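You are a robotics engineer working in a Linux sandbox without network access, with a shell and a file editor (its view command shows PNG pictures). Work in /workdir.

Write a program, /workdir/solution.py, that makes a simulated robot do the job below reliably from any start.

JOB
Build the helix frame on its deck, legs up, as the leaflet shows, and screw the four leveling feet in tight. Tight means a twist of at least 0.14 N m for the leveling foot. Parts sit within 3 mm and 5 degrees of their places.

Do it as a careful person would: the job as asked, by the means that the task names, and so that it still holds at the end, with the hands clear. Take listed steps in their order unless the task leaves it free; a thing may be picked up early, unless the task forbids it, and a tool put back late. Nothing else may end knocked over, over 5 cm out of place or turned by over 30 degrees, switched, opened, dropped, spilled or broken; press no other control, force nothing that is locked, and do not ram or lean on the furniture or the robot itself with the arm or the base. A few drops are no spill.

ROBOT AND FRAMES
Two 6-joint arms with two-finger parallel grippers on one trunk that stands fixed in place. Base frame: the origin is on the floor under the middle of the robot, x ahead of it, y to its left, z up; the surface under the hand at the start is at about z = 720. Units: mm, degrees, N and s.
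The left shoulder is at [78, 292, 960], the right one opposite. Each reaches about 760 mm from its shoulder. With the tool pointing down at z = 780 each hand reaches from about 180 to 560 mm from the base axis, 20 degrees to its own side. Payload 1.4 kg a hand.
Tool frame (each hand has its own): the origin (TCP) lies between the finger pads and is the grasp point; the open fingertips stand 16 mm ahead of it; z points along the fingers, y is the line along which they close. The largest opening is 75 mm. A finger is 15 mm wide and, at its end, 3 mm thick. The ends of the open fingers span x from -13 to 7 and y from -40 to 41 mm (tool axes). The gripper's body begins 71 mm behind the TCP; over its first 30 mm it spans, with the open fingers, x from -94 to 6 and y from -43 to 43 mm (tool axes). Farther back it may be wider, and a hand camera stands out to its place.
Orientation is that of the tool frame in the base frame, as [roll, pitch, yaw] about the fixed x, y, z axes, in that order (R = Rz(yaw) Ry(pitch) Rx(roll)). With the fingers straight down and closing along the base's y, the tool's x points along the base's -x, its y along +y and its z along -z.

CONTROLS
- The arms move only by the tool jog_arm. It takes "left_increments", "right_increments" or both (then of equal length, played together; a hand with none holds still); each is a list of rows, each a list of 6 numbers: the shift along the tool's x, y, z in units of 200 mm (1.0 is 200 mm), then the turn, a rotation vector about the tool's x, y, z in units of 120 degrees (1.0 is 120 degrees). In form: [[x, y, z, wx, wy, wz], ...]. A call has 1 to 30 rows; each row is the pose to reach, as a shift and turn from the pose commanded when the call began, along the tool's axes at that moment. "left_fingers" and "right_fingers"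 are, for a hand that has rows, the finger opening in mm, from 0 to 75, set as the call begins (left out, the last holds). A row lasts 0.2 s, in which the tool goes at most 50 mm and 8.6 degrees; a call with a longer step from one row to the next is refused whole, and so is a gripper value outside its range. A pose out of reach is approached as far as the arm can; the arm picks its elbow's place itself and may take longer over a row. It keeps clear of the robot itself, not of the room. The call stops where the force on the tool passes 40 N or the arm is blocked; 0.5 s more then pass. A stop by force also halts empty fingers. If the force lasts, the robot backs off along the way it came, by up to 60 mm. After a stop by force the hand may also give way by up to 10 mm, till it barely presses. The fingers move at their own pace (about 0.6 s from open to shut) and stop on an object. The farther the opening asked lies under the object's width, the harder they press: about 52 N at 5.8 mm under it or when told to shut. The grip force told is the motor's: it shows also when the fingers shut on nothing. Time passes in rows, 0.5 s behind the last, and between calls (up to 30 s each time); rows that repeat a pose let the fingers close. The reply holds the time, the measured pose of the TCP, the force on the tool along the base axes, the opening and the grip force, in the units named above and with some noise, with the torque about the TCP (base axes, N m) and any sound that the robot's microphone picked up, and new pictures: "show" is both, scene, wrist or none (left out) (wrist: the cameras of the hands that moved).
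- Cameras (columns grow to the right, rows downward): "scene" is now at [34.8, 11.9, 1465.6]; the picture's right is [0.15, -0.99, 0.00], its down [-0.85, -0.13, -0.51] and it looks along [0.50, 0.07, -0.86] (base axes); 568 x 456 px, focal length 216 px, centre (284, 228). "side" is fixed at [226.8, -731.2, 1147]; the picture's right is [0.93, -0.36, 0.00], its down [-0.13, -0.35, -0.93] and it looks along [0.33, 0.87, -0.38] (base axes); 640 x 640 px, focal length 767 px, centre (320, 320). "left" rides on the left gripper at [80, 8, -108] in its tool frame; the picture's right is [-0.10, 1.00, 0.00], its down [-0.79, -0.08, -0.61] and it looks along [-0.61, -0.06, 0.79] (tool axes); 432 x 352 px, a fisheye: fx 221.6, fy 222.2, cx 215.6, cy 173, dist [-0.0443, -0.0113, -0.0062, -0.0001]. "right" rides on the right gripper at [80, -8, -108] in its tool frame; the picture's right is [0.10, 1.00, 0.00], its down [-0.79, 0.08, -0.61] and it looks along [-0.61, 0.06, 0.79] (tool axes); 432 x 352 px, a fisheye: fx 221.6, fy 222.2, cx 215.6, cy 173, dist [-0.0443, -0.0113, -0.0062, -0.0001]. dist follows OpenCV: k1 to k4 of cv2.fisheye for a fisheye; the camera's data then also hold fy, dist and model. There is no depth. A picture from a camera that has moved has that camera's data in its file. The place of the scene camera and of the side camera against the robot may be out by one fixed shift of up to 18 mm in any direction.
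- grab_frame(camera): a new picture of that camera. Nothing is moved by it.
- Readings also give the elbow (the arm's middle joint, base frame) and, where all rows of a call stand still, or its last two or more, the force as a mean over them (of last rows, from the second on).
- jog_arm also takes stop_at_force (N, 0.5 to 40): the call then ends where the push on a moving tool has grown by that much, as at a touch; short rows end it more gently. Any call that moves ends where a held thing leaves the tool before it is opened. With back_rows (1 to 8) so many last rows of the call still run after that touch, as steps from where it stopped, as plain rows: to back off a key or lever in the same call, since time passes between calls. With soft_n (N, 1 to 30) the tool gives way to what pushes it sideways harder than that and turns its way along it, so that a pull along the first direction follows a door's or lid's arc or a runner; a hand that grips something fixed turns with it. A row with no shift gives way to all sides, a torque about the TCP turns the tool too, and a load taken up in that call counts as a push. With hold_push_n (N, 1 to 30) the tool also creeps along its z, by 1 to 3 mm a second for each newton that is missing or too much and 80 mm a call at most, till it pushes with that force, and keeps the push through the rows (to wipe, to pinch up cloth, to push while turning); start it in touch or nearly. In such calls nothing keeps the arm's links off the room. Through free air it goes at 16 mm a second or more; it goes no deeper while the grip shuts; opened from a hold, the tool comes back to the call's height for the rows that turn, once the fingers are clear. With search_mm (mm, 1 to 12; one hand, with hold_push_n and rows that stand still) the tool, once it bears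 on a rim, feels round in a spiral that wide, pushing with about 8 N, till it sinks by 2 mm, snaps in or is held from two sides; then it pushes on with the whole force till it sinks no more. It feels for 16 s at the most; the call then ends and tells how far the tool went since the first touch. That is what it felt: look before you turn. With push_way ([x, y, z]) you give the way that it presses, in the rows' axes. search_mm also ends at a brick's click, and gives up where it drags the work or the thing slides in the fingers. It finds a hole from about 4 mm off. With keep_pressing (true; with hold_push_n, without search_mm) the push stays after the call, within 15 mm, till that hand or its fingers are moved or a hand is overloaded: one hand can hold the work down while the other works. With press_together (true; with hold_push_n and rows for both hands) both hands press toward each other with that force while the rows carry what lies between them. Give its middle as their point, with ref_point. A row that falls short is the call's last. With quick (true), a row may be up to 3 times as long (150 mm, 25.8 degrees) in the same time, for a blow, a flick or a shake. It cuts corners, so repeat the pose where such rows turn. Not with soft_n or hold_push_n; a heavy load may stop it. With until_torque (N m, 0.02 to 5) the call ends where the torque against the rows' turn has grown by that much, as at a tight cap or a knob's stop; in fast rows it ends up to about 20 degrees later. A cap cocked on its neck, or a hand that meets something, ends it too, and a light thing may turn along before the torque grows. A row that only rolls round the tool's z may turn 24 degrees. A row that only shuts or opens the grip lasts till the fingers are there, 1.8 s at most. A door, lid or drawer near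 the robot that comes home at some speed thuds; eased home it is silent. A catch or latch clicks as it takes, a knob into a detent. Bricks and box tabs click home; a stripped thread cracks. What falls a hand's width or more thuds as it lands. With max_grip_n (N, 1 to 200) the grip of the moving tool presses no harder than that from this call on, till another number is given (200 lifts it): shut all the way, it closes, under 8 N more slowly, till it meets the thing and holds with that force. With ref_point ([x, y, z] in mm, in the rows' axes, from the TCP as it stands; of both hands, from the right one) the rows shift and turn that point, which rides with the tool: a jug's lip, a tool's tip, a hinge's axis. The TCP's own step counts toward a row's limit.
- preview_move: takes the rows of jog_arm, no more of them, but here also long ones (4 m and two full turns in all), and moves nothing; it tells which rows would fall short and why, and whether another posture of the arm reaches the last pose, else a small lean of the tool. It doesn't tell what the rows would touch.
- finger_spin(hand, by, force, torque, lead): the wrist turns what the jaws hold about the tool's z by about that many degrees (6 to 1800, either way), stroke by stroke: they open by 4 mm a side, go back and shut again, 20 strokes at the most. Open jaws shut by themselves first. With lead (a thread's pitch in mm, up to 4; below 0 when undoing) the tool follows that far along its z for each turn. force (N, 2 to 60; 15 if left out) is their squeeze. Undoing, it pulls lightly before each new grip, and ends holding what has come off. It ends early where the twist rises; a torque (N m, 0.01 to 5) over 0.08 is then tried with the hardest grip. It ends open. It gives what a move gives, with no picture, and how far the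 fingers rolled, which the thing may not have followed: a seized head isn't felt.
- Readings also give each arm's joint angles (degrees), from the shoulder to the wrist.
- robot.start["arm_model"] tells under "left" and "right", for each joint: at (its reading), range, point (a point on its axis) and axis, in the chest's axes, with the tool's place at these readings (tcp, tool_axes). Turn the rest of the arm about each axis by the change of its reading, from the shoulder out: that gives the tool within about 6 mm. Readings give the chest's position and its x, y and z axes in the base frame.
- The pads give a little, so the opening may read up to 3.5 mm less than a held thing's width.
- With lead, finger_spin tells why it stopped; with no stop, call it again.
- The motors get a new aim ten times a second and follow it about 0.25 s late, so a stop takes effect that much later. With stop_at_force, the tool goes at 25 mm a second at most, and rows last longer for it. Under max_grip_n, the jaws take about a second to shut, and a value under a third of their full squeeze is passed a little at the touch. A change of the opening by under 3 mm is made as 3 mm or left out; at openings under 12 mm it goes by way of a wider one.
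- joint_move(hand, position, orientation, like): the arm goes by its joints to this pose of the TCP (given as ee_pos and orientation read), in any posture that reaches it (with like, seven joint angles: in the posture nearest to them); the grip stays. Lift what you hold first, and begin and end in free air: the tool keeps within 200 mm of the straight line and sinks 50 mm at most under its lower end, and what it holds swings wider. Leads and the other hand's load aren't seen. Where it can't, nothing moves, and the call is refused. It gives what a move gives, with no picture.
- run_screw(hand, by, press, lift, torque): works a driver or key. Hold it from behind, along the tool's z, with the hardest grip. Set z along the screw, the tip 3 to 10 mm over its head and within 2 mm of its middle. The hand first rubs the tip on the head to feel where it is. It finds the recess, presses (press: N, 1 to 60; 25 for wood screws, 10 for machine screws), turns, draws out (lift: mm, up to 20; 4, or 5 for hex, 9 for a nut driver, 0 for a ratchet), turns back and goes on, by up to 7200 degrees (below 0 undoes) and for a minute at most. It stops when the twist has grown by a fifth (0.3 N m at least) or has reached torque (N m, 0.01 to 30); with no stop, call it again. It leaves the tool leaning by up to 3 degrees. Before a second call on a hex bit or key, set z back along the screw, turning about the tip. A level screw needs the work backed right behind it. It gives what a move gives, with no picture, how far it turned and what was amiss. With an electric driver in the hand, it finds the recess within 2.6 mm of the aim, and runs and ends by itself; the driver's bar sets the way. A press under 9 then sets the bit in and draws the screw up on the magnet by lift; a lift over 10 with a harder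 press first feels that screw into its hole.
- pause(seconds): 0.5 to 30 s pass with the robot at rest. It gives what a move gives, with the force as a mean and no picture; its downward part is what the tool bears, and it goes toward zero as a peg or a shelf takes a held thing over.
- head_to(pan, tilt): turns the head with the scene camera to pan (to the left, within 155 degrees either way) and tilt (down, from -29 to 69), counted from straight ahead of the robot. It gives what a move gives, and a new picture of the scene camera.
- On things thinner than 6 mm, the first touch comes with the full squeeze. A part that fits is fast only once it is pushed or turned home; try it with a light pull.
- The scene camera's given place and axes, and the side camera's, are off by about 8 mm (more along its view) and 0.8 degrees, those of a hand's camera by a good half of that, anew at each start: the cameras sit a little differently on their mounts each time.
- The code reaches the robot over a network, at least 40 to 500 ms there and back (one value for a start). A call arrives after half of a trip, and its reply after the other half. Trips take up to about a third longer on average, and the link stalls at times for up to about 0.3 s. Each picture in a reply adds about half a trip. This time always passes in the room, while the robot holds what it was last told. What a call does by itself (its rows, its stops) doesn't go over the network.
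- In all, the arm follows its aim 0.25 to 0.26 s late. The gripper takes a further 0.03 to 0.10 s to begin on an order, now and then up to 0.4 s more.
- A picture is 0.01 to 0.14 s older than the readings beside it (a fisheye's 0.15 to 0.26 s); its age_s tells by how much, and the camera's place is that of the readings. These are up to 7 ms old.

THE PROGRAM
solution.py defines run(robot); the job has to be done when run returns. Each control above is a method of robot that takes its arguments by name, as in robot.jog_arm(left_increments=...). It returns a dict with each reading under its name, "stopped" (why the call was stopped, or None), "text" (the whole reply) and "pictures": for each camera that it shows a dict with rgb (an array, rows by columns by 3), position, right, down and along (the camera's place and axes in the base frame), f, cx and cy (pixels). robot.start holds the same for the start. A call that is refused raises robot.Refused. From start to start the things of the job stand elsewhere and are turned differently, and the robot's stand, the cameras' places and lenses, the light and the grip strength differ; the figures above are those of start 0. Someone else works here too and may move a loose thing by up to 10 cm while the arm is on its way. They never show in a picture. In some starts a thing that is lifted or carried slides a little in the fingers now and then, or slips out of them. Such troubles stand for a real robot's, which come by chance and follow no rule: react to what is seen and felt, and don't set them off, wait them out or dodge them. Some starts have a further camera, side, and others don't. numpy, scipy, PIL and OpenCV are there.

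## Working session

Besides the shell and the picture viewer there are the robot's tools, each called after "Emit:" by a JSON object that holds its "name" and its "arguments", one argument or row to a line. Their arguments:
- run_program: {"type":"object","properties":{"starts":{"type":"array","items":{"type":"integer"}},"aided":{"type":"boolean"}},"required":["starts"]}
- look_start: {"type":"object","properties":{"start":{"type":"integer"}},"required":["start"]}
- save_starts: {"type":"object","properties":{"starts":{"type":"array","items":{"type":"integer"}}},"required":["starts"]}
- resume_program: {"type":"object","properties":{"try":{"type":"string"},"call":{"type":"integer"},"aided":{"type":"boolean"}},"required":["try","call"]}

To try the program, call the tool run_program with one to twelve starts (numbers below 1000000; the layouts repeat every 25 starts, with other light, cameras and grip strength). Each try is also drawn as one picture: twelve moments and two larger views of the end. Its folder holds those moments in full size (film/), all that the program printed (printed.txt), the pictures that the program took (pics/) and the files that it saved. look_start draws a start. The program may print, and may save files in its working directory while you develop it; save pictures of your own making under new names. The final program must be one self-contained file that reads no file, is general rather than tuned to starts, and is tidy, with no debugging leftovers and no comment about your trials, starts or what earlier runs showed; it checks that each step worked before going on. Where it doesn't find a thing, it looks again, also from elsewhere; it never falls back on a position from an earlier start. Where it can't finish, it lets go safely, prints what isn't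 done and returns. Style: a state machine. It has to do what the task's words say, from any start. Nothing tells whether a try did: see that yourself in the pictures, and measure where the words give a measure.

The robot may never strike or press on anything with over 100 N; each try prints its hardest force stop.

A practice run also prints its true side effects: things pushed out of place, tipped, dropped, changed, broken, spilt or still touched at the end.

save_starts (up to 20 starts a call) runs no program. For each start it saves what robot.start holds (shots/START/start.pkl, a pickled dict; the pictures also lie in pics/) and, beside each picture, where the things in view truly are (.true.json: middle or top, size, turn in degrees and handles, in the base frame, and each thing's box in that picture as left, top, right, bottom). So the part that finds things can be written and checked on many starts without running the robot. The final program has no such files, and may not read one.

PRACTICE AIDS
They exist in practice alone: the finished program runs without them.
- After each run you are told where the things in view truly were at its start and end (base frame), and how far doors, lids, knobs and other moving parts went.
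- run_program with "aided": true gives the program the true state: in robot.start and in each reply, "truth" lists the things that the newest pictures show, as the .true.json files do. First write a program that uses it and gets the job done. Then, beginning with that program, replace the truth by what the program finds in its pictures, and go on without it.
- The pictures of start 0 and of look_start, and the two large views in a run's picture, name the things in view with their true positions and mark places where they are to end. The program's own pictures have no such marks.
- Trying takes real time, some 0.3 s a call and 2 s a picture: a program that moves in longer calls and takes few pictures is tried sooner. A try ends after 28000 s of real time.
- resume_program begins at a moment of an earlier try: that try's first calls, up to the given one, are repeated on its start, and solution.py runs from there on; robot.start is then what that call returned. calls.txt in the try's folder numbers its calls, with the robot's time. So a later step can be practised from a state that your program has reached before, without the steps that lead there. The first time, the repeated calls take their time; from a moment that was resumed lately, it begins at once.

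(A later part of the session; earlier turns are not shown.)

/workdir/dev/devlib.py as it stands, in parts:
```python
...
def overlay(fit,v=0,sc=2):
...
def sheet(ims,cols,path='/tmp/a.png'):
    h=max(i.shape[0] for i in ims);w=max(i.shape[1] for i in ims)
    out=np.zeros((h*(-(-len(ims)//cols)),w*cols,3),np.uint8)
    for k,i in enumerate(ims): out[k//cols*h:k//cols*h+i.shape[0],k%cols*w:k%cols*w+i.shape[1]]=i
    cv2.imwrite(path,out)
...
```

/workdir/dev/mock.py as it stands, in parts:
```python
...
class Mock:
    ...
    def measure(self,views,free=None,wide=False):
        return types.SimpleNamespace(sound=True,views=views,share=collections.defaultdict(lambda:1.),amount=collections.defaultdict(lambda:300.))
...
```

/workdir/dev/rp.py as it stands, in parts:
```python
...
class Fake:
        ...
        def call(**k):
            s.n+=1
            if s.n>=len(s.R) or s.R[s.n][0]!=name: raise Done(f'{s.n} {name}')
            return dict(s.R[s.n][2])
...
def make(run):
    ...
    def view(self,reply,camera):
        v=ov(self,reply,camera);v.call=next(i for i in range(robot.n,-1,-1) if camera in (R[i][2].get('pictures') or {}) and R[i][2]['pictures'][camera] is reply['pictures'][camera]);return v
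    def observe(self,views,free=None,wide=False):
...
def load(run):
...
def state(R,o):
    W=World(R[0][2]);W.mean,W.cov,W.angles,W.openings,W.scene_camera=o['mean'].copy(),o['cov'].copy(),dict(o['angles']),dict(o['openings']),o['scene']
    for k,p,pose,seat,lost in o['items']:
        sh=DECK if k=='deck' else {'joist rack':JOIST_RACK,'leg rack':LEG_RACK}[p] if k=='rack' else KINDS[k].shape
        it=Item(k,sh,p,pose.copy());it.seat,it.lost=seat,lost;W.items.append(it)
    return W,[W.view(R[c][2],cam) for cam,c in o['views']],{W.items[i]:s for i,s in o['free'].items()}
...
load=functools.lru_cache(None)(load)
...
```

Emit:
{"name": "run_program", "arguments": {
  "starts": [75,51,52,53,54,55,57,58,60,67,70,72],
  "aided": true
}}

```text
start 75: the program ran to its end; ended at 1402 s after 523 calls; force stops 0; side effects: none; picture: runs/016_start75/film.png
truly, at the start (base frame, mm): frame deck middle [503.0, 50.0, 740.0], turned -87.0 degrees; long joist middle [515.0, 355.0, 751.0], turned -5.0 degrees; cross joist middle [526.0, 481.0, 755.0], turned -5.0 degrees; long joist middle [512.0, 313.0, 751.0], turned -5.0 degrees; cross joist middle [522.0, 439.0, 755.0], turned -5.0 degrees; long joist middle [508.0, 272.0, 751.0], turned -5.0 degrees; cross joist middle [519.0, 397.0, 755.0], turned -5.0 degrees; frame leg middle [367.0, -299.0, 776.0], turned -92.0 degrees; frame leg middle [437.0, -302.0, 776.0], turned -92.0 degrees; frame leg middle [507.0, -305.0, 776.0], turned -92.0 degrees; frame leg middle [577.0, -308.0, 776.0], turned -92.0 degrees; leveling foot middle [383.0, -170.0, 739.0], turned 91.0 degrees; leveling foot middle [355.0, -238.0, 739.0], turned 121.0 degrees; leveling foot middle [571.0, -160.0, 739.0],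 turned -150.0 degrees; leveling foot middle [518.0, -258.0, 739.0], turned -131.0 degrees; leg rack middle [474.0, -254.0, 731.0], turned -92.0 degrees
truly, at the end (base frame, mm): frame deck middle [366.0, 54.0, 740.0], turned -87.0 degrees; long joist middle [471.0, 60.0, 745.0], turned -87.0 degrees; cross joist middle [374.0, -81.0, 749.0], turned 3.0 degrees; long joist middle [366.0, 54.0, 745.0], turned -87.0 degrees; cross joist middle [367.0, 54.0, 749.0], turned 3.0 degrees; long joist middle [261.0, 48.0, 745.0], turned -87.0 degrees; cross joist middle [359.0, 189.0, 749.0], turned 3.0 degrees; frame leg middle [448.0, 177.0, 779.0], turned -178.0 degrees; frame leg middle [286.0, -69.0, 779.0], turned -87.0 degrees; frame leg middle [461.0, -59.0, 779.0], turned -87.0 degrees; frame leg middle [272.0, 166.0, 779.0], turned 3.0 degrees; leveling foot middle [286.0, -69.0, 830.0], turned 5.0 degrees; leveling foot middle [448.0, 177.0, 830.0], turned 95.0 degrees; leveling foot middle [461.0, -59.0, 830.0], turned 125.0 degrees; leveling foot middle [272.0, 166.0, 830.0], turned -157.0 degrees; leg rack middle [474.0, -254.0, 731.0], turned -92.0 degrees
the frame is built and its feet are tight 2

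start 51: the program ran to its end; ended at 1066 s after 305 calls; force stops 0; side effects: none; picture: runs/016_start51/film.png
truly, at the start (base frame, mm): frame deck middle [538.0, -117.0, 740.0], turned -5.0 degrees; long joist middle [553.0, 219.0, 751.0], turned -7.0 degrees; cross joist middle [569.0, 344.0, 755.0], turned -7.0 degrees; long joist middle [547.0, 177.0, 751.0], turned -7.0 degrees; cross joist middle [563.0, 302.0, 755.0], turned -7.0 degrees; long joist middle [542.0, 136.0, 751.0], turned -7.0 degrees; cross joist middle [558.0, 261.0, 755.0], turned -7.0 degrees; frame leg middle [456.0, -454.0, 776.0], turned -89.0 degrees; frame leg middle [526.0, -453.0, 776.0], turned -89.0 degrees; frame leg middle [596.0, -451.0, 776.0], turned -89.0 degrees; frame leg middle [666.0, -450.0, 776.0], turned -89.0 degrees; leveling foot middle [565.0, -387.0, 739.0], turned 64.0 degrees; leveling foot middle [512.0, -272.0, 733.0], turned 136.0 degrees; leveling foot middle [585.0, -306.0, 739.0], turned -176.0 degrees; leveling foot middle [657.0, -409.0, 739.0], turned 84.0 degrees; leg rack middle [560.0, -402.0, 731.0], turned -89.0 degrees
truly, at the end (base frame, mm): frame deck middle [412.0, -91.0, 740.0], turned -5.0 degrees; long joist middle [421.0, 13.0, 745.0], turned -5.0 degrees; cross joist middle [547.0, -103.0, 749.0], turned -95.0 degrees; long joist middle [412.0, -91.0, 745.0], turned -5.0 degrees; cross joist middle [412.0, -91.0, 749.0], turned -95.0 degrees; long joist middle [402.0, -196.0, 745.0], turned -5.0 degrees; cross joist middle [277.0, -80.0, 749.0], turned -95.0 degrees; frame leg middle [287.0, -169.0, 779.0], turned -95.0 degrees; frame leg middle [303.0, 7.0, 779.0], turned -95.0 degrees; frame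 leg middle [522.0, -189.0, 779.0], turned -95.0 degrees; frame leg middle [537.0, -14.0, 779.0], turned -94.0 degrees; leveling foot middle [564.0, -387.0, 739.0], turned 64.0 degrees; leveling foot middle [373.0, -594.0, 733.0], turned 15.0 degrees; leveling foot middle [585.0, -306.0, 739.0], turned -176.0 degrees; leveling foot middle [657.0, -409.0, 739.0], turned 84.0 degrees; leg rack middle [560.0, -402.0, 731.0], turned -89.0 degrees
not done: 4 x foot 14

start 52: the program ran to its end; ended at 506 s after 194 calls; force stops 0; side effects: none; picture: runs/016_start52/film.png
truly, at the start (base frame, mm): frame deck middle [375.0, -62.0, 740.0], turned -178.0 degrees; long joist middle [379.0, 237.0, 751.0], turned 3.0 degrees; cross joist middle [372.0, 362.0, 755.0], turned 3.0 degrees; long joist middle [382.0, 195.0, 751.0], turned 3.0 degrees; cross joist middle [375.0, 320.0, 755.0], turned 3.0 degrees; long joist middle [384.0, 153.0, 751.0], turned 3.0 degrees; cross joist middle [377.0, 278.0, 755.0], turned 3.0 degrees; frame leg middle [247.0, -393.0, 776.0], turned -103.0 degrees; frame leg middle [315.0, -408.0, 776.0], turned -103.0 degrees; frame leg middle [384.0, -424.0, 776.0], turned -103.0 degrees; frame leg middle [452.0, -439.0, 776.0], turned -103.0 degrees; leveling foot middle [274.0, -257.0, 739.0], turned 176.0 degrees; leveling foot middle [332.0, -358.0, 739.0], turned 28.0 degrees; leveling foot middle [465.0, -376.0, 741.0], turned -23.0 degrees; leveling foot middle [419.0, -271.0, 733.0], turned -7.0 degrees; leg rack middle [361.0, -367.0, 731.0], turned -103.0 degrees
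truly, at the end (base frame, mm): frame deck middle [375.0, -62.0, 740.0], turned -178.0 degrees; long joist middle [371.0, 43.0, 745.0], turned 2.0 degrees; cross joist middle [372.0, 362.0, 755.0], turned 3.0 degrees; long joist middle [375.0, -62.0, 745.0], turned 2.0 degrees; cross joist middle [375.0, 320.0, 755.0], turned 3.0 degrees; long joist middle [409.0, 97.0, 729.0], turned -1.0 degrees; cross joist middle [377.0, 278.0, 755.0], turned 3.0 degrees; frame leg middle [247.0, -393.0, 776.0], turned -103.0 degrees; frame leg middle [315.0, -408.0, 776.0], turned -103.0 degrees; frame leg middle [384.0, -424.0, 776.0], turned -103.0 degrees; frame leg middle [452.0, -439.0, 776.0], turned -103.0 degrees; leveling foot middle [274.0, -257.0, 739.0], turned 176.0 degrees; leveling foot middle [332.0, -358.0, 739.0], turned 28.0 degrees; leveling foot middle [465.0, -376.0, 741.0], turned -23.0 degrees; leveling foot middle [419.0, -271.0, 733.0], turned -7.0 degrees; leg rack middle [361.0, -367.0, 731.0], turned -103.0 degrees
not done: 1 x long joist, 3 x cross joist, 4 x leg, 4 x foot 15

start 53: the program ran to its end; ended at 2241 s after 678 calls; force stops 0; side effects: none; picture: runs/016_start53/film.png
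truly, at the start (base frame, mm): frame deck middle [549.0, -114.0, 740.0], turned -92.0 degrees; long joist middle [562.0, 187.0, 751.0], turned 0.0 degrees; cross joist middle [562.0, 313.0, 755.0], turned 0.0 degrees; long joist middle [562.0, 145.0, 751.0], turned 0.0 degrees; cross joist middle [562.0, 271.0, 755.0], turned 0.0 degrees; long joist middle [562.0, 103.0, 751.0], turned 0.0 degrees; cross joist middle [562.0, 229.0, 755.0], turned 0.0 degrees; frame leg middle [412.0, -460.0, 776.0], turned -91.0 degrees; frame leg middle [482.0, -461.0, 776.0], turned -91.0 degrees; frame leg middle [552.0, -462.0, 776.0], turned -91.0 degrees; frame leg middle [622.0, -463.0, 776.0], turned -91.0 degrees; leveling foot middle [519.0, -412.0, 739.0], turned 90.0 degrees; leveling foot middle [428.0, -403.0, 739.0], turned -19.0 degrees; leveling foot middle [616.0, -323.0, 739.0], turned -128.0 degrees; leveling foot middle [602.0, -402.0, 739.0], turned -102.0 degrees; leg rack middle [518.0, -411.0, 731.0], turned -91.0 degrees
truly, at the end (base frame, mm): frame deck middle [418.0, -119.0, 740.0], turned -94.0 degrees; long joist middle [314.0, -112.0, 745.0], turned -94.0 degrees; cross joist middle [427.0, 16.0, 749.0], turned -4.0 degrees; long joist middle [418.0, -119.0, 745.0], turned -94.0 degrees; cross joist middle [418.0, -119.0, 749.0], turned -4.0 degrees; long joist middle [523.0, -126.0, 745.0], turned 86.0 degrees; cross joist middle [409.0, -254.0, 749.0], turned -4.0 degrees; frame leg middle [498.0, -243.0, 779.0], turned -4.0 degrees; frame leg middle [323.0, -231.0, 779.0], turned 84.0 degrees; frame leg middle [514.0, -7.0, 779.0], turned -93.0 degrees; frame leg middle [338.0, 5.0, 779.0], turned -4.0 degrees; leveling foot middle [323.0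, -231.0, 830.0], turned -96.0 degrees; leveling foot middle [340.0, -32.0, 742.0], turned -169.0 degrees; leveling foot middle [514.0, -7.0, 830.0], turned -176.0 degrees; leveling foot middle [498.0, -243.0, 830.0], turned 149.0 degrees; leg rack middle [518.0, -411.0, 731.0], turned -91.0 degrees
not done: 1 x foot 25

start 54: the program ran to its end; ended at 1580 s after 515 calls; force stops 0; side effects: none; picture: runs/016_start54/film.png
truly, at the start (base frame, mm): frame deck middle [392.0, -58.0, 740.0], turned -100.0 degrees; long joist middle [405.0, 273.0, 751.0], turned 5.0 degrees; cross joist middle [394.0, 398.0, 755.0], turned 5.0 degrees; long joist middle [409.0, 231.0, 751.0], turned 5.0 degrees; cross joist middle [397.0, 357.0, 755.0], turned 5.0 degrees; long joist middle [413.0, 189.0, 751.0], turned 5.0 degrees; cross joist middle [401.0, 315.0, 755.0], turned 5.0 degrees; frame leg middle [269.0, -427.0, 776.0], turned -95.0 degrees; frame leg middle [339.0, -433.0, 776.0], turned -95.0 degrees; frame leg middle [409.0, -438.0, 776.0], turned -95.0 degrees; frame leg middle [479.0, -444.0, 776.0], turned -95.0 degrees; leveling foot middle [272.0, -363.0, 741.0], turned -37.0 degrees; leveling foot middle [353.0, -278.0, 733.0], turned -168.0 degrees; leveling foot middle [324.0, -391.0, 739.0], turned -123.0 degrees; leveling foot middle [462.0, -274.0, 733.0], turned 1.0 degrees; joist rack middle [403.0, 294.0, 734.0], turned -85.0 degrees
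truly, at the end (base frame, mm): frame deck middle [346.0, -58.0, 740.0], turned -100.0 degrees; long joist middle [346.0, -58.0, 745.0], turned -100.0 degrees; cross joist middle [369.0, 75.0, 749.0], turned -10.0 degrees; long joist middle [449.0, -77.0, 745.0], turned -100.0 degrees; cross joist middle [345.0, -58.0, 749.0], turned -10.0 degrees; long joist middle [242.0, -39.0, 745.0], turned -100.0 degrees; cross joist middle [322.0, -191.0, 749.0], turned -10.0 degrees; frame leg middle [412.0, -191.0, 779.0], turned -11.0 degrees; frame leg middle [238.0, -159.0, 779.0], turned -11.0 degrees; frame leg middle [453.0, 42.0, 779.0], turned -11.0 degrees; frame leg middle [280.0, 74.0, 779.0], turned 167.0 degrees; leveling foot middle [412.0, -191.0, 830.0], turned -141.0 degrees; leveling foot middle [280.0, 74.0, 830.0], turned -46.0 degrees; leveling foot middle [453.0, 42.0, 830.0], turned 65.0 degrees; leveling foot middle [238.0, -159.0, 830.0], turned -167.0 degrees; leg rack middle [378.0, -386.0, 731.0], turned -95.0 degrees
the frame is built and its feet are tight 5

start 55: the program ran to its end; ended at 506 s after 167 calls; force stops 0; side effects: none; picture: runs/016_start55/film.png
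truly, at the start (base frame, mm): frame deck middle [546.0, 80.0, 740.0], turned -90.0 degrees; long joist middle [532.0, 372.0, 751.0], turned -2.0 degrees; cross joist middle [536.0, 498.0, 755.0], turned -2.0 degrees; long joist middle [531.0, 330.0, 751.0], turned -2.0 degrees; cross joist middle [535.0, 456.0, 755.0], turned -2.0 degrees; long joist middle [529.0, 288.0, 751.0], turned -2.0 degrees; cross joist middle [533.0, 414.0, 755.0], turned -2.0 degrees; frame leg middle [391.0, -337.0, 776.0], turned -83.0 degrees; frame leg middle [461.0, -328.0, 776.0], turned -83.0 degrees; frame leg middle [530.0, -319.0, 776.0], turned -83.0 degrees; frame leg middle [599.0, -310.0, 776.0], turned -83.0 degrees; leveling foot middle [589.0, -270.0, 739.0], turned -163.0 degrees; leveling foot middle [562.0, -156.0, 733.0], turned -147.0 degrees; leveling foot middle [453.0, -204.0, 737.0], turned -140.0 degrees; leveling foot middle [462.0, -271.0, 739.0], turned -84.0 degrees; joist rack middle [533.0, 393.0, 734.0], turned -92.0 degrees
truly, at the end (base frame, mm): frame deck middle [430.0, 85.0, 740.0], turned -90.0 degrees; long joist middle [322.0, 77.0, 752.0], turned -90.0 degrees; cross joist middle [536.0, 498.0, 755.0], turned -2.0 degrees; long joist middle [430.0, 85.0, 745.0], turned -91.0 degrees; cross joist middle [535.0, 456.0, 755.0], turned -2.0 degrees; long joist middle [535.0, 84.0, 745.0], turned -90.0 degrees; cross joist middle [533.0, 414.0, 755.0], turned -2.0 degrees; frame leg middle [391.0, -337.0, 776.0], turned -83.0 degrees; frame leg middle [461.0, -328.0, 776.0], turned -83.0 degrees; frame leg middle [530.0, -319.0, 776.0], turned -83.0 degrees; frame leg middle [599.0, -310.0, 776.0], turned -83.0 degrees; leveling foot middle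 [589.0, -270.0, 739.0], turned -163.0 degrees; leveling foot middle [562.0, -156.0, 733.0], turned -147.0 degrees; leveling foot middle [453.0, -204.0, 737.0], turned -140.0 degrees; leveling foot middle [462.0, -271.0, 739.0], turned -84.0 degrees; leg rack middle [489.0, -274.0, 731.0], turned -83.0 degrees
not done: 1 x long joist, 3 x cross joist, 4 x leg, 4 x foot 13

start 57: the program ran to its end; ended at 869 s after 227 calls; force stops 0; side effects: none; picture: runs/016_start57/film.png
truly, at the start (base frame, mm): frame deck middle [519.0, -44.0, 740.0], turned -88.0 degrees; long joist middle [524.0, 269.0, 751.0], turned -1.0 degrees; cross joist middle [526.0, 395.0, 755.0], turned -1.0 degrees; long joist middle [523.0, 227.0, 751.0], turned -1.0 degrees; cross joist middle [525.0, 353.0, 755.0], turned -1.0 degrees; long joist middle [522.0, 185.0, 751.0], turned -1.0 degrees; cross joist middle [525.0, 311.0, 755.0], turned -1.0 degrees; frame leg middle [365.0, -405.0, 776.0], turned -90.0 degrees; frame leg middle [435.0, -405.0, 776.0], turned -90.0 degrees; frame leg middle [505.0, -405.0, 776.0], turned -90.0 degrees; frame leg middle [575.0, -405.0, 776.0], turned -90.0 degrees; leveling foot middle [433.0, -360.0, 739.0], turned 123.0 degrees; leveling foot middle [367.0, -282.0, 737.0], turned 177.0 degrees; leveling foot middle [495.0, -332.0, 739.0], turned -84.0 degrees; leveling foot middle [555.0, -273.0, 739.0], turned -56.0 degrees; leg rack middle [470.0, -355.0, 731.0], turned -90.0 degrees
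truly, at the end (base frame, mm): frame deck middle [370.0, -49.0, 740.0], turned -89.0 degrees; long joist middle [370.0, -49.0, 745.0], turned -89.0 degrees; cross joist middle [374.0, -184.0, 749.0], turned 2.0 degrees; long joist middle [265.0, -52.0, 745.0], turned -89.0 degrees; cross joist middle [370.0, -49.0, 749.0], turned 2.0 degrees; long joist middle [475.0, -46.0, 745.0], turned -88.0 degrees; cross joist middle [367.0, 86.0, 749.0], turned 2.0 degrees; frame leg middle [279.0, 67.0, 779.0], turned -89.0 degrees; frame leg middle [285.0, -169.0, 779.0], turned -89.0 degrees; frame leg middle [461.0, -165.0, 779.0], turned -178.0 degrees; frame leg middle [455.0, 72.0, 779.0], turned -88.0 degrees; leveling foot middle [433.0, -360.0, 739.0], turned 123.0 degrees; leveling foot middle [337.0, -485.0, 731.0], turned 133.0 degrees; leveling foot middle [495.0, -332.0, 739.0], turned -84.0 degrees; leveling foot middle [555.0, -273.0, 739.0], turned -56.0 degrees; leg rack middle [470.0, -355.0, 731.0], turned -90.0 degrees
not done: 4 x foot 13

start 58: the program ran to its end; ended at 1093 s after 316 calls; force stops 0; side effects: none; picture: runs/016_start58/film.png
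truly, at the start (base frame, mm): frame deck middle [401.0, -109.0, 740.0], turned -90.0 degrees; long joist middle [381.0, 189.0, 751.0], turned 0.0 degrees; cross joist middle [382.0, 314.0, 755.0], turned 0.0 degrees; long joist middle [381.0, 147.0, 751.0], turned 0.0 degrees; cross joist middle [382.0, 273.0, 755.0], turned 0.0 degrees; long joist middle [381.0, 105.0, 751.0], turned 0.0 degrees; cross joist middle [381.0, 231.0, 755.0], turned 0.0 degrees; frame leg middle [278.0, -443.0, 776.0], turned -99.0 degrees; frame leg middle [347.0, -454.0, 776.0], turned -99.0 degrees; frame leg middle [417.0, -464.0, 776.0], turned -99.0 degrees; frame leg middle [486.0, -475.0, 776.0], turned -99.0 degrees; leveling foot middle [293.0, -344.0, 743.0], turned -99.0 degrees; leveling foot middle [351.0, -408.0, 739.0], turned -126.0 degrees; leveling foot middle [448.0, -426.0, 739.0], turned -90.0 degrees; leveling foot middle [484.0, -315.0, 733.0], turned -105.0 degrees; leg rack middle [389.0, -410.0, 731.0], turned -99.0 degrees
truly, at the end (base frame, mm): frame deck middle [345.0, -121.0, 740.0], turned -87.0 degrees; long joist middle [345.0, -121.0, 745.0], turned -87.0 degrees; cross joist middle [382.0, 314.0, 755.0], turned 0.0 degrees; long joist middle [239.0, -124.0, 766.0], turned -91.0 degrees; cross joist middle [382.0, 272.0, 755.0], turned 0.0 degrees; long joist middle [450.0, -117.0, 745.0], turned 92.0 degrees; cross joist middle [381.0, 230.0, 755.0], turned 0.0 degrees; frame leg middle [278.0, -444.0, 776.0], turned -99.0 degrees; frame leg middle [347.0, -454.0, 776.0], turned -99.0 degrees; frame leg middle [417.0, -465.0, 776.0], turned -99.0 degrees; frame leg middle [486.0, -475.0, 776.0], turned -99.0 degrees; leveling foot middle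 [293.0, -345.0, 743.0], turned -99.0 degrees; leveling foot middle [351.0, -409.0, 739.0], turned -126.0 degrees; leveling foot middle [448.0, -427.0, 739.0], turned -90.0 degrees; leveling foot middle [484.0, -315.0, 733.0], turned -105.0 degrees; leg rack middle [389.0, -410.0, 731.0], turned -99.0 degrees
not done: 1 x long joist, 3 x cross joist, 4 x leg, 4 x foot 14

start 60: the program ran to its end; ended at 1076 s after 295 calls; force stops 0; side effects: none; picture: runs/016_start60/film.png
truly, at the start (base frame, mm): frame deck middle [408.0, -117.0, 740.0], turned 8.0 degrees; long joist middle [410.0, 195.0, 751.0], turned -2.0 degrees; cross joist middle [415.0, 321.0, 755.0], turned -2.0 degrees; long joist middle [408.0, 153.0, 751.0], turned -2.0 degrees; cross joist middle [413.0, 279.0, 755.0], turned -2.0 degrees; long joist middle [407.0, 111.0, 751.0], turned -2.0 degrees; cross joist middle [412.0, 237.0, 755.0], turned -2.0 degrees; frame leg middle [262.0, -451.0, 776.0], turned -94.0 degrees; frame leg middle [332.0, -455.0, 776.0], turned -94.0 degrees; frame leg middle [402.0, -460.0, 776.0], turned -94.0 degrees; frame leg middle [472.0, -465.0, 776.0], turned -94.0 degrees; leveling foot middle [276.0, -321.0, 739.0], turned 100.0 degrees; leveling foot middle [358.0, -293.0, 735.0], turned 23.0 degrees; leveling foot middle [427.0, -396.0, 739.0], turned -51.0 degrees; leveling foot middle [483.0, -389.0, 737.0], turned 48.0 degrees; leg rack middle [371.0, -408.0, 731.0], turned -94.0 degrees
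truly, at the end (base frame, mm): frame deck middle [383.0, -116.0, 740.0], turned 8.0 degrees; long joist middle [369.0, -12.0, 745.0], turned 8.0 degrees; cross joist middle [517.0, -98.0, 749.0], turned -82.0 degrees; long joist middle [383.0, -116.0, 745.0], turned 8.0 degrees; cross joist middle [383.0, -116.0, 749.0], turned -82.0 degrees; long joist middle [397.0, -220.0, 745.0], turned 8.0 degrees; cross joist middle [249.0, -134.0, 749.0], turned -82.0 degrees; frame leg middle [277.0, -219.0, 779.0], turned -83.0 degrees; frame leg middle [255.0, -44.0, 779.0], turned -82.0 degrees; frame leg middle [512.0, -188.0, 779.0], turned 8.0 degrees; frame leg middle [489.0, -14.0, 779.0], turned -82.0 degrees; leveling foot middle [276.0, -321.0, 739.0], turned 100.0 degrees; leveling foot middle [331.0, -278.0, 733.0], turned -119.0 degrees; leveling foot middle [427.0, -396.0, 739.0], turned -51.0 degrees; leveling foot middle [482.0, -389.0, 737.0], turned 48.0 degrees; leg rack middle [370.0, -408.0, 731.0], turned -94.0 degrees
not done: 4 x foot 16

start 67: the program ran to its end; ended at 1064 s after 299 calls; force stops 0; side effects: none; picture: runs/016_start67/film.png
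truly, at the start (base frame, mm): frame deck middle [510.0, -39.0, 740.0], turned -90.0 degrees; long joist middle [497.0, 255.0, 751.0], turned 2.0 degrees; cross joist middle [493.0, 381.0, 755.0], turned 2.0 degrees; long joist middle [498.0, 213.0, 751.0], turned 2.0 degrees; cross joist middle [494.0, 339.0, 755.0], turned 2.0 degrees; long joist middle [500.0, 172.0, 751.0], turned 2.0 degrees; cross joist middle [495.0, 297.0, 755.0], turned 2.0 degrees; frame leg middle [365.0, -405.0, 776.0], turned -90.0 degrees; frame leg middle [435.0, -405.0, 776.0], turned -90.0 degrees; frame leg middle [505.0, -405.0, 776.0], turned -90.0 degrees; frame leg middle [575.0, -405.0, 776.0], turned -90.0 degrees; leveling foot middle [439.0, -236.0, 733.0], turned 153.0 degrees; leveling foot middle [456.0, -363.0, 739.0], turned -77.0 degrees; leveling foot middle [352.0, -207.0, 733.0], turned 27.0 degrees; leveling foot middle [529.0, -273.0, 739.0], turned -114.0 degrees; leg rack middle [470.0, -355.0, 731.0], turned -90.0 degrees
truly, at the end (base frame, mm): frame deck middle [386.0, -21.0, 740.0], turned -90.0 degrees; long joist middle [281.0, -21.0, 745.0], turned -90.0 degrees; cross joist middle [387.0, 114.0, 749.0], turned 0.0 degrees; long joist middle [387.0, -21.0, 745.0], turned -90.0 degrees; cross joist middle [387.0, -21.0, 749.0], turned 0.0 degrees; long joist middle [491.0, -21.0, 745.0], turned -90.0 degrees; cross joist middle [386.0, -156.0, 749.0], turned 0.0 degrees; frame leg middle [474.0, -139.0, 779.0], turned 1.0 degrees; frame leg middle [299.0, -139.0, 779.0], turned 0.0 degrees; frame leg middle [475.0, 98.0, 779.0], turned 0.0 degrees; frame leg middle [299.0, 98.0, 779.0], turned 0.0 degrees; leveling foot middle [353.0, -199.0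, 731.0], turned 170.0 degrees; leveling foot middle [456.0, -363.0, 739.0], turned -77.0 degrees; leveling foot middle [464.0, -201.0, 733.0], turned -154.0 degrees; leveling foot middle [529.0, -273.0, 739.0], turned -114.0 degrees; leg rack middle [470.0, -355.0, 731.0], turned -90.0 degrees
not done: 4 x foot 16

start 70: the program ran to its end; ended at 1473 s after 595 calls; force stops 0; side effects: none; picture: runs/016_start70/film.png
truly, at the start (base frame, mm): frame deck middle [576.0, -106.0, 740.0], turned -89.0 degrees; long joist middle [566.0, 210.0, 751.0], turned -6.0 degrees; cross joist middle [580.0, 335.0, 755.0], turned -6.0 degrees; long joist middle [561.0, 168.0, 751.0], turned -6.0 degrees; cross joist middle [575.0, 294.0, 755.0], turned -6.0 degrees; long joist middle [557.0, 127.0, 751.0], turned -6.0 degrees; cross joist middle [571.0, 252.0, 755.0], turned -6.0 degrees; frame leg middle [451.0, -485.0, 776.0], turned -82.0 degrees; frame leg middle [521.0, -475.0, 776.0], turned -82.0 degrees; frame leg middle [590.0, -465.0, 776.0], turned -82.0 degrees; frame leg middle [659.0, -456.0, 776.0], turned -82.0 degrees; leveling foot middle [515.0, -319.0, 733.0], turned -15.0 degrees; leveling foot middle [544.0, -423.0, 739.0], turned -159.0 degrees; leveling foot middle [576.0, -366.0, 743.0], turned -82.0 degrees; leveling foot middle [634.0, -402.0, 739.0], turned -67.0 degrees; joist rack middle [568.0, 231.0, 734.0], turned -96.0 degrees
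truly, at the end (base frame, mm): frame deck middle [466.0, -113.0, 740.0], turned -90.0 degrees; long joist middle [571.0, -112.0, 745.0], turned -90.0 degrees; cross joist middle [467.0, -248.0, 749.0], turned 0.0 degrees; long joist middle [361.0, -113.0, 745.0], turned -90.0 degrees; cross joist middle [466.0, 23.0, 749.0], turned 0.0 degrees; long joist middle [466.0, -112.0, 745.0], turned -90.0 degrees; cross joist middle [467.0, -112.0, 749.0], turned 0.0 degrees; frame leg middle [378.0, 5.0, 779.0], turned -90.0 degrees; frame leg middle [379.0, -231.0, 779.0], turned -180.0 degrees; frame leg middle [555.0, -230.0, 779.0], turned -90.0 degrees; frame leg middle [554.0, 7.0, 779.0], turned -92.0 degrees; leveling foot middle [515.0, -319.0, 733.0], turned -15.0 degrees; leveling foot middle [543.0, -423.0, 739.0], turned -159.0 degrees; leveling foot middle [554.0, 7.0, 830.0], turned -68.0 degrees; leveling foot middle [633.0, -402.0, 739.0], turned -67.0 degrees; leg rack middle [548.0, -421.0, 731.0], turned -82.0 degrees
not done: 4 x foot 7

start 72: the program ran to its end; ended at 1381 s after 389 calls; force stops 0; side effects: none; picture: runs/016_start72/film.png
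truly, at the start (base frame, mm): frame deck middle [523.0, -149.0, 740.0], turned -87.0 degrees; long joist middle [487.0, 165.0, 751.0], turned -2.0 degrees; cross joist middle [491.0, 290.0, 755.0], turned -2.0 degrees; long joist middle [486.0, 123.0, 751.0], turned -2.0 degrees; cross joist middle [490.0, 248.0, 755.0], turned -2.0 degrees; long joist middle [485.0, 81.0, 751.0], turned -2.0 degrees; cross joist middle [489.0, 207.0, 755.0], turned -2.0 degrees; frame leg middle [363.0, -525.0, 776.0], turned -91.0 degrees; frame leg middle [433.0, -526.0, 776.0], turned -91.0 degrees; frame leg middle [503.0, -527.0, 776.0], turned -91.0 degrees; frame leg middle [573.0, -527.0, 776.0], turned -91.0 degrees; leveling foot middle [377.0, -355.0, 733.0], turned 24.0 degrees; leveling foot middle [367.0, -466.0, 739.0], turned -94.0 degrees; leveling foot middle [454.0, -351.0, 733.0], turned -4.0 degrees; leveling foot middle [580.0, -463.0, 739.0], turned 70.0 degrees; leg rack middle [469.0, -476.0, 731.0], turned -91.0 degrees
truly, at the end (base frame, mm): frame deck middle [372.0, -150.0, 740.0], turned -88.0 degrees; long joist middle [372.0, -150.0, 745.0], turned -88.0 degrees; cross joist middle [377.0, -285.0, 749.0], turned 2.0 degrees; long joist middle [267.0, -155.0, 745.0], turned -88.0 degrees; cross joist middle [372.0, -150.0, 749.0], turned 2.0 degrees; long joist middle [477.0, -146.0, 745.0], turned 92.0 degrees; cross joist middle [367.0, -15.0, 749.0], turned 2.0 degrees; frame leg middle [280.0, -35.0, 779.0], turned -88.0 degrees; frame leg middle [288.0, -272.0, 779.0], turned -178.0 degrees; frame leg middle [456.0, -28.0, 779.0], turned -88.0 degrees; frame leg middle [464.0, -265.0, 779.0], turned -88.0 degrees; leveling foot middle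 [377.0, -355.0, 733.0], turned 24.0 degrees; leveling foot middle [367.0, -466.0, 739.0], turned -94.0 degrees; leveling foot middle [407.0, -356.0, 735.0], turned 8.0 degrees; leveling foot middle [578.0, -462.0, 737.0], turned 80.0 degrees; leg rack middle [469.0, -476.0, 731.0], turned -91.0 degrees
not done: 4 x foot 18
```

```bash
cd /workdir/runs; for s in 75 51 52 53 54 55 57 58 60 67 70 72; do echo "--- $s"; grep -E "PRINT|  ! |Traceback" 016_start$s/log.txt | grep -v "in place" | sed 's/PRINT //; s/the //g' | cut -c1-110 | awk '{n=$1; $1=""; if($0!=p){printf "%s%s; ", n,$0} else printf "(%s) ", n; p=$0} END{print ""}'; done
```

```text
--- 75
124 leg is laid down to be taken anew; 430 no foot can be taken; 523 frame is built and its feet are tight; 
--- 51
84 cross joist is laid down to be taken anew; 214 foot is laid down to be taken anew; (228) (242) 249 foot is hard to see; (251) 252 foot lies otherwise than thought; 255 foot is hard to see; (258) 262 foot is not where it was; 276 foot lies otherwise than thought; 282 fingers missed foot; 294 foot is laid down to be taken anew; 304 fingers missed foot; 305 not done: 4 x foot; 
--- 52
18 fingers missed long joist; 27 ! jog_arm stopped in row 5 (right hand): held thing left tool; commanded pose is now measured one ['stopp; 27 long joist has slipped out of fingers; 73 no long joist can be taken; (83) (93) (103) (113) (123) (133) (143) (153) (163) (173) (183) (193) 194 not done: 1 x long joist, 3 x cross joist, 4 x leg, 4 x foot; 
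--- 53
28 long joist is laid down to be taken anew; 93 cross joist is laid down to be taken anew; 217 foot lies otherwise than thought; 222 fingers missed foot; 224 foot is hard to see; 225 foot lies otherwise than thought; (428) 430 foot is hard to see; 435 fingers missed foot; 436 foot lies otherwise than thought; 442 fingers missed foot; 445 foot is not where it was; 538 foot has slid in fingers; 548 foot is not where it was; 561 no foot can be taken; (571) 584 foot is not where it was; 597 no foot can be taken; (607) (617) (627) (637) 651 foot is not where it was; 664 no foot can be taken; (677) 678 not done: 1 x foot; 
--- 54
73 cross joist is laid down to be taken anew; 193 foot is laid down to be taken anew; 203 fingers missed foot; 212 foot is laid down to be taken anew; 434 no foot can be taken; 515 frame is built and its feet are tight; 
--- 55
63 long joist isn't home; 69 long joist has slid in fingers; 80 long joist isn't home; 86 long joist has slid in fingers; (88) 92 ! jog_arm stopped in row 3 (left hand): held thing left tool; commanded pose is now measured one ['stoppe; 92 long joist has slipped out of fingers; 106 no long joist can be taken; (116) (126) (136) (146) (156) (166) 167 not done: 1 x long joist, 3 x cross joist, 4 x leg, 4 x foot; 
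--- 57
192 foot is laid down to be taken anew; 198 foot is hard to see; (200) 205 fingers missed foot; (211) 212 foot lies otherwise than thought; 214 foot is hard to see; (216) 217 foot lies otherwise than thought; 222 fingers missed foot; 223 foot lies otherwise than thought; 225 foot is hard to see; 226 foot lies otherwise than thought; 227 not done: 4 x foot; 
--- 58
65 long joist isn't home; 71 long joist has slid in fingers; 93 long joist didn't go home; (115) (136) (159) (181) (203) (224) (246) (267) (288) (311) 315 long joist is laid down to be taken anew; 316 not done: 1 x long joist, 3 x cross joist, 4 x leg, 4 x foot; 
--- 60
42 long joist lies otherwise than thought; 68 long joist didn't go home; 70 long joist has slid in fingers; 221 foot is laid down to be taken anew; (235) 240 foot lies otherwise than thought; (241) 247 fingers missed foot; (253) (259) (265) 266 foot lies otherwise than thought; (267) 274 fingers missed foot; 284 foot is laid down to be taken anew; 294 fingers missed foot; 295 not done: 4 x foot; 
--- 67
67 long joist isn't home; 74 long joist has slid in fingers; 96 cross joist is laid down to be taken anew; 222 ! jog_arm stopped in row 3 (right hand): held thing left tool; commanded pose is now measured one ['stop; 224 fingers missed foot; 229 foot is not where it was; 254 foot is laid down to be taken anew; 265 fingers missed foot; (272) 274 foot is hard to see; 275 foot lies otherwise than thought; (276) 282 fingers missed foot; 284 foot is hard to see; 290 fingers missed foot; (297) 298 foot lies otherwise than thought; 299 not done: 4 x foot; 
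--- 70
28 long joist is laid down to be taken anew; 33 long joist can't be seated as it lies in fingers; 33 long joist can't be handed over; 38 long joist is laid down to be taken anew; 99 cross joist is laid down to be taken anew; 544 ! jog_arm stopped in row 2 (left hand): held thing left tool; commanded pose is now measured one ['stopp; 546 fingers are off foot; 594 foot doesn't get tight; 595 not done: 4 x foot; 
--- 72
69 long joist isn't home; 76 long joist has slid in fingers; 97 cross joist is laid down to be taken anew; (124) 224 foot lies otherwise than thought; 234 foot is laid down to be taken anew; 240 foot is hard to see; 246 fingers missed foot; (251) (256) 257 foot lies otherwise than thought; 260 foot is not where it was; 300 foot didn't go home; (321) (342) (363) (384) 388 foot is laid down to be taken anew; 389 not done: 4 x foot; 
```

```bash
cd /workdir/runs; awk '$1>=47 && $1<=93' 016_start55/log.txt | cut -c1-230
```

```text
48 look l   ok 0.92/752 inn [-0.1 -0.0 -0.9 -0.1 -0.1 0.1] | long joist 0.92/150 d[-0.0 -0.2 0.0 -0.0 -0.0 -0.0] T est-true [-0.2 0.0 0.5] z745 tilt 0/0 vs [147]
48   misfit [-0.0 0.1 0.0 0.0 0.2 0.0] F 
48 PRINT long joist 2 is in place
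48 == choose t=152 
48 == take t=152 long joist left seat 2 stop 2 passed False score 16.3 grasp [0.0 0.0 -1.0 -20.0 0.0 -10.0]
49 look l   ok 0.95/1060 inn [-0.4 0.6 0.6 -0.1 0.2 -0.1] | long joist 0.93/154 d[-1.2 -0.2 0.0 -0.0 0.0 -0.1] T est-true [-3.0 0.4 0.5] z751 tilt 0/0 vs [155]
50 look l   ok 0.87/679 inn [0.2 0.5 -0.4 -0.1 0.2 0.0] | long joist 0.64/68 d[0.0 -0.0 0.0 -0.0 0.0 0.0] T est-true [-3.1 0.5 0.5] z751 tilt 0/0
51   clasp True 8.3 err [0.3 -0.1 -0.2 0.0 -0.2 0.2]
52 == bring t=169 
54 look l +  ok 0.89/460 inn [-0.6 -1.1 -1.0 0.2 -0.3 0.1] | long joist 0.89/107 d[0.2 0.0 -0.2 0.0 0.3 -0.2] T est-true [0.3 0.4 0.0] z808 tilt 2/2 vs [110]
54 == seat t=173 
55 look l   ok 0.90/428 inn [-0.6 -0.5 -0.2 0.0 -0.1 -0.1] | long joist 0.96/48 d[0.0 -0.1 0.3 0.0 0.1 -0.0] T est-true [0.1 0.6 0.4] z787 tilt 0/0
55   misfit [-0.4 3.6 42.1 -0.4 4.2 41.8] F [0.0 -0.4 -1.3]
56   misfit [0.5 4.4 25.4 0.5 4.0 26.3] F [-0.8 0.3 0.2]
57 look l   ok 0.86/306 inn [-0.7 -0.1 -0.1 -0.0 -0.0 -0.1]
57   misfit [-0.0 0.5 15.4 -0.0 0.5 15.4] F [-1.6 1.5 -0.6]
58   misfit [0.2 0.3 1.0 0.2 0.6 1.6] F [0.5 0.0 -0.1]
60 look l   ok 0.84/276 inn [0.4 -0.5 0.1 0.0 -0.0 -0.0]
60   misfit [1.2 -0.2 -0.1 1.2 -0.3 -0.1] F [-1.4 1.3 2.7]
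60 == let_go t=192 
63 look l  W ok 0.91/663 inn [-1.2 -0.1 -0.5 0.0 -0.1 0.1] | long joist 0.95/146 d[-0.0 0.9 10.7 -0.2 -0.2 0.1] T est-true [0.8 -1.1 11.2] z745 tilt 0/0 vs [114]
63   misfit [-0.2 -0.6 10.5 -0.2 -0.8 11.0] F 
63 PRINT the long joist isn't home
63 == choose t=200 
63 == take t=200 long joist left seat 2 stop 2 passed False score 16.3 grasp [0.0 0.0 -1.0 -20.0 0.0 -10.0]
64 look l   ok 0.91/684 inn [-0.4 0.1 -0.5 0.0 -0.0 -0.1] | long joist 0.87/138 d[-0.0 0.0 0.0 -0.0 -0.0 -0.0] T est-true [0.8 -1.1 11.3] z745 tilt 0/0 vs [141]
65 look l   ok 0.79/450 inn [0.5 -0.2 0.3 0.2 -0.2 -0.2] | long joist 0.62/67 d[-0.0 0.2 -0.0 0.0 -0.0 0.0] T est-true [1.0 -1.1 11.2] z745 tilt 0/0
66   clasp True 8.1 err [0.8 0.3 1.1 -0.1 -0.1 -0.1]
67 == bring t=215 
69 look l + W ok 0.85/452 inn [0.1 -0.0 -0.2 -0.0 -0.1 0.2] | long joist 0.84/109 d[-0.1 0.1 -10.3 0.0 0.3 -0.2] T est-true [0.2 -0.6 -0.5] z808 tilt 1/0 vs [71]
69 PRINT the long joist has slid in the fingers
69 == bring t=216 
71 look l +  ok 0.89/480 inn [-0.0 -0.2 -0.2 -0.0 0.0 0.1] | long joist 0.79/103 d[0.1 -0.0 -0.0 0.0 0.1 -0.0] T est-true [0.5 -0.5 -0.1] z808 tilt 1/1 vs [105]
71 == seat t=219 
72 look l   ok 0.88/435 inn [-0.7 0.4 -0.5 0.1 -0.1 -0.1] | long joist 0.75/44 d[-0.0 -0.0 0.1 -0.0 -0.0 -0.0] T est-true [-0.1 -0.9 -0.7] z787 tilt 1/0
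72   misfit [0.2 5.0 41.0 0.2 5.4 40.6] F [2.1 -1.5 -0.6]
73   misfit [0.2 4.5 24.5 0.2 5.1 25.1] F [-0.9 0.4 -1.1]
74 look l   ok 0.87/338 inn [-0.3 -0.3 -0.0 0.0 -0.1 -0.1]
74   misfit [0.2 0.3 15.7 0.2 0.6 15.1] F [0.0 -1.2 -0.5]
75   misfit [-0.1 -0.2 1.1 -0.1 0.3 1.7] F [-0.7 0.9 0.1]
77 look l   ok 0.87/298 inn [0.1 -0.3 0.3 -0.1 -0.0 0.1]
77   misfit [0.6 -0.8 0.1 0.6 -0.6 -0.3] F [-0.6 0.8 2.4]
77 == let_go t=239 
80 look l  W ok 0.88/695 inn [-0.8 0.0 -0.3 -0.1 -0.1 0.0] | long joist 0.88/146 d[-0.9 0.3 6.6 -0.2 2.1 -0.2] T est-true [0.2 0.7 7.1] z745 tilt 0/2 vs [129]
80   misfit [2.5 -0.3 8.8 2.6 0.1 4.5] F 
80 PRINT the long joist isn't home
80 == choose t=246 
80 == take t=246 long joist left seat 2 stop 2 passed False score 16.3 grasp [0.0 0.0 -1.0 -20.0 0.0 -10.0]
81 look l   ok 0.89/705 inn [0.3 0.1 0.1 -0.1 0.0 0.2] | long joist 0.85/139 d[0.0 0.0 0.0 -0.0 -0.0 -0.0] T est-true [0.2 0.7 7.1] z745 tilt 0/2 vs [141]
82 look l   ok 0.78/441 inn [-0.1 0.1 -0.1 0.1 -0.2 -0.3] | long joist 0.61/65 d[-0.0 0.2 -0.0 0.0 -0.0 0.0] T est-true [0.4 0.7 7.1] z745 tilt 0/2
83   clasp True 8.3 err [-0.6 0.0 -0.2 0.0 0.2 -0.3]
84 == bring t=261 
86 look l + W ok 0.82/435 inn [-0.9 0.3 -0.0 0.0 -0.1 -0.1] | long joist 0.51/62 d[-6.5 0.1 -3.3 0.0 -3.1 -0.1] T est-true [-0.5 2.2 27.3] z783 tilt 11/2 vs [45]
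86 PRINT the long joist has slid in the fingers
86 == bring t=262 
88 look l + W ok 0.84/455 inn [0.7 -0.7 -0.1 -0.1 0.0 0.2] | long joist 0.53/62 d[-5.8 -0.0 -4.3 0.0 0.7 0.0] T est-true [-0.8 6.9 23.2] z788 tilt 12/1 vs [52]
88 PRINT the long joist has slid in the fingers
88 == bring t=265 
90 look l +  ok 0.83/448 inn [0.1 -0.0 0.0 -0.0 -0.1 0.0] | long joist 0.53/61 d[-0.0 -0.1 -0.4 -0.0 0.3 -0.0] T est-true [0.2 7.5 22.3] z792 tilt 12/0 vs [64]
90 == seat t=268 
91 look l   ok 0.85/415 inn [0.1 -0.3 -0.7 -0.0 0.0 0.0] | long joist 0.53/30 d[0.0 0.1 -0.3 0.0 -0.2 -0.1] T est-true [-0.0 9.9 19.7] z766 tilt 7/0
91   misfit [-0.1 3.8 40.0 -0.1 4.4 40.3] F [-0.8 1.3 -1.9]
92   ! jog_arm stopped in row 3 (left hand): the held thing left the tool; the commanded pose is now the measured one ['stopped in row 3 (left hand): the held thing left the tool; the commanded pose is now the measured one']
92 PRINT the long joist has slipped out of the fingers
92 == recover t=276 
93 == survey t=279 
```

```bash
cd /workdir/dev && cat > v1.py <<'E'
"""python3 v1.py run:call[:k] ... -> overlays of the k-th fit at each call, and the plain picture"""
from rp import *
ims=[];sc=2
for a in sys.argv[1:]:
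    run,n,*k=a.split(':');R,O=load(run if '_' in run else f'016_start{run}');os_=[o for o in O if o['n']==int(n)]
    if k==['p']: o=os_[0];ims.append(cv2.resize(R[o['views'][0][1]][2]['pictures'][o['views'][0][0]]['rgb'][:,:,::-1],None,fx=sc,fy=sc,interpolation=cv2.INTER_CUBIC));continue
    o=os_[int(k[0]) if k else 0];W,V,F=state(R,o);fit=W.measure(V,F,o['wide']);im=overlay(fit,0,sc);cv2.putText(im,a,(5,20),0,.7,(0,255,255),2);ims.append(im)
sheet(ims,2)
E
python3 v1.py 55:63:p 55:63:0 55:63:1 58:65:p
```

```text
(no output)
```

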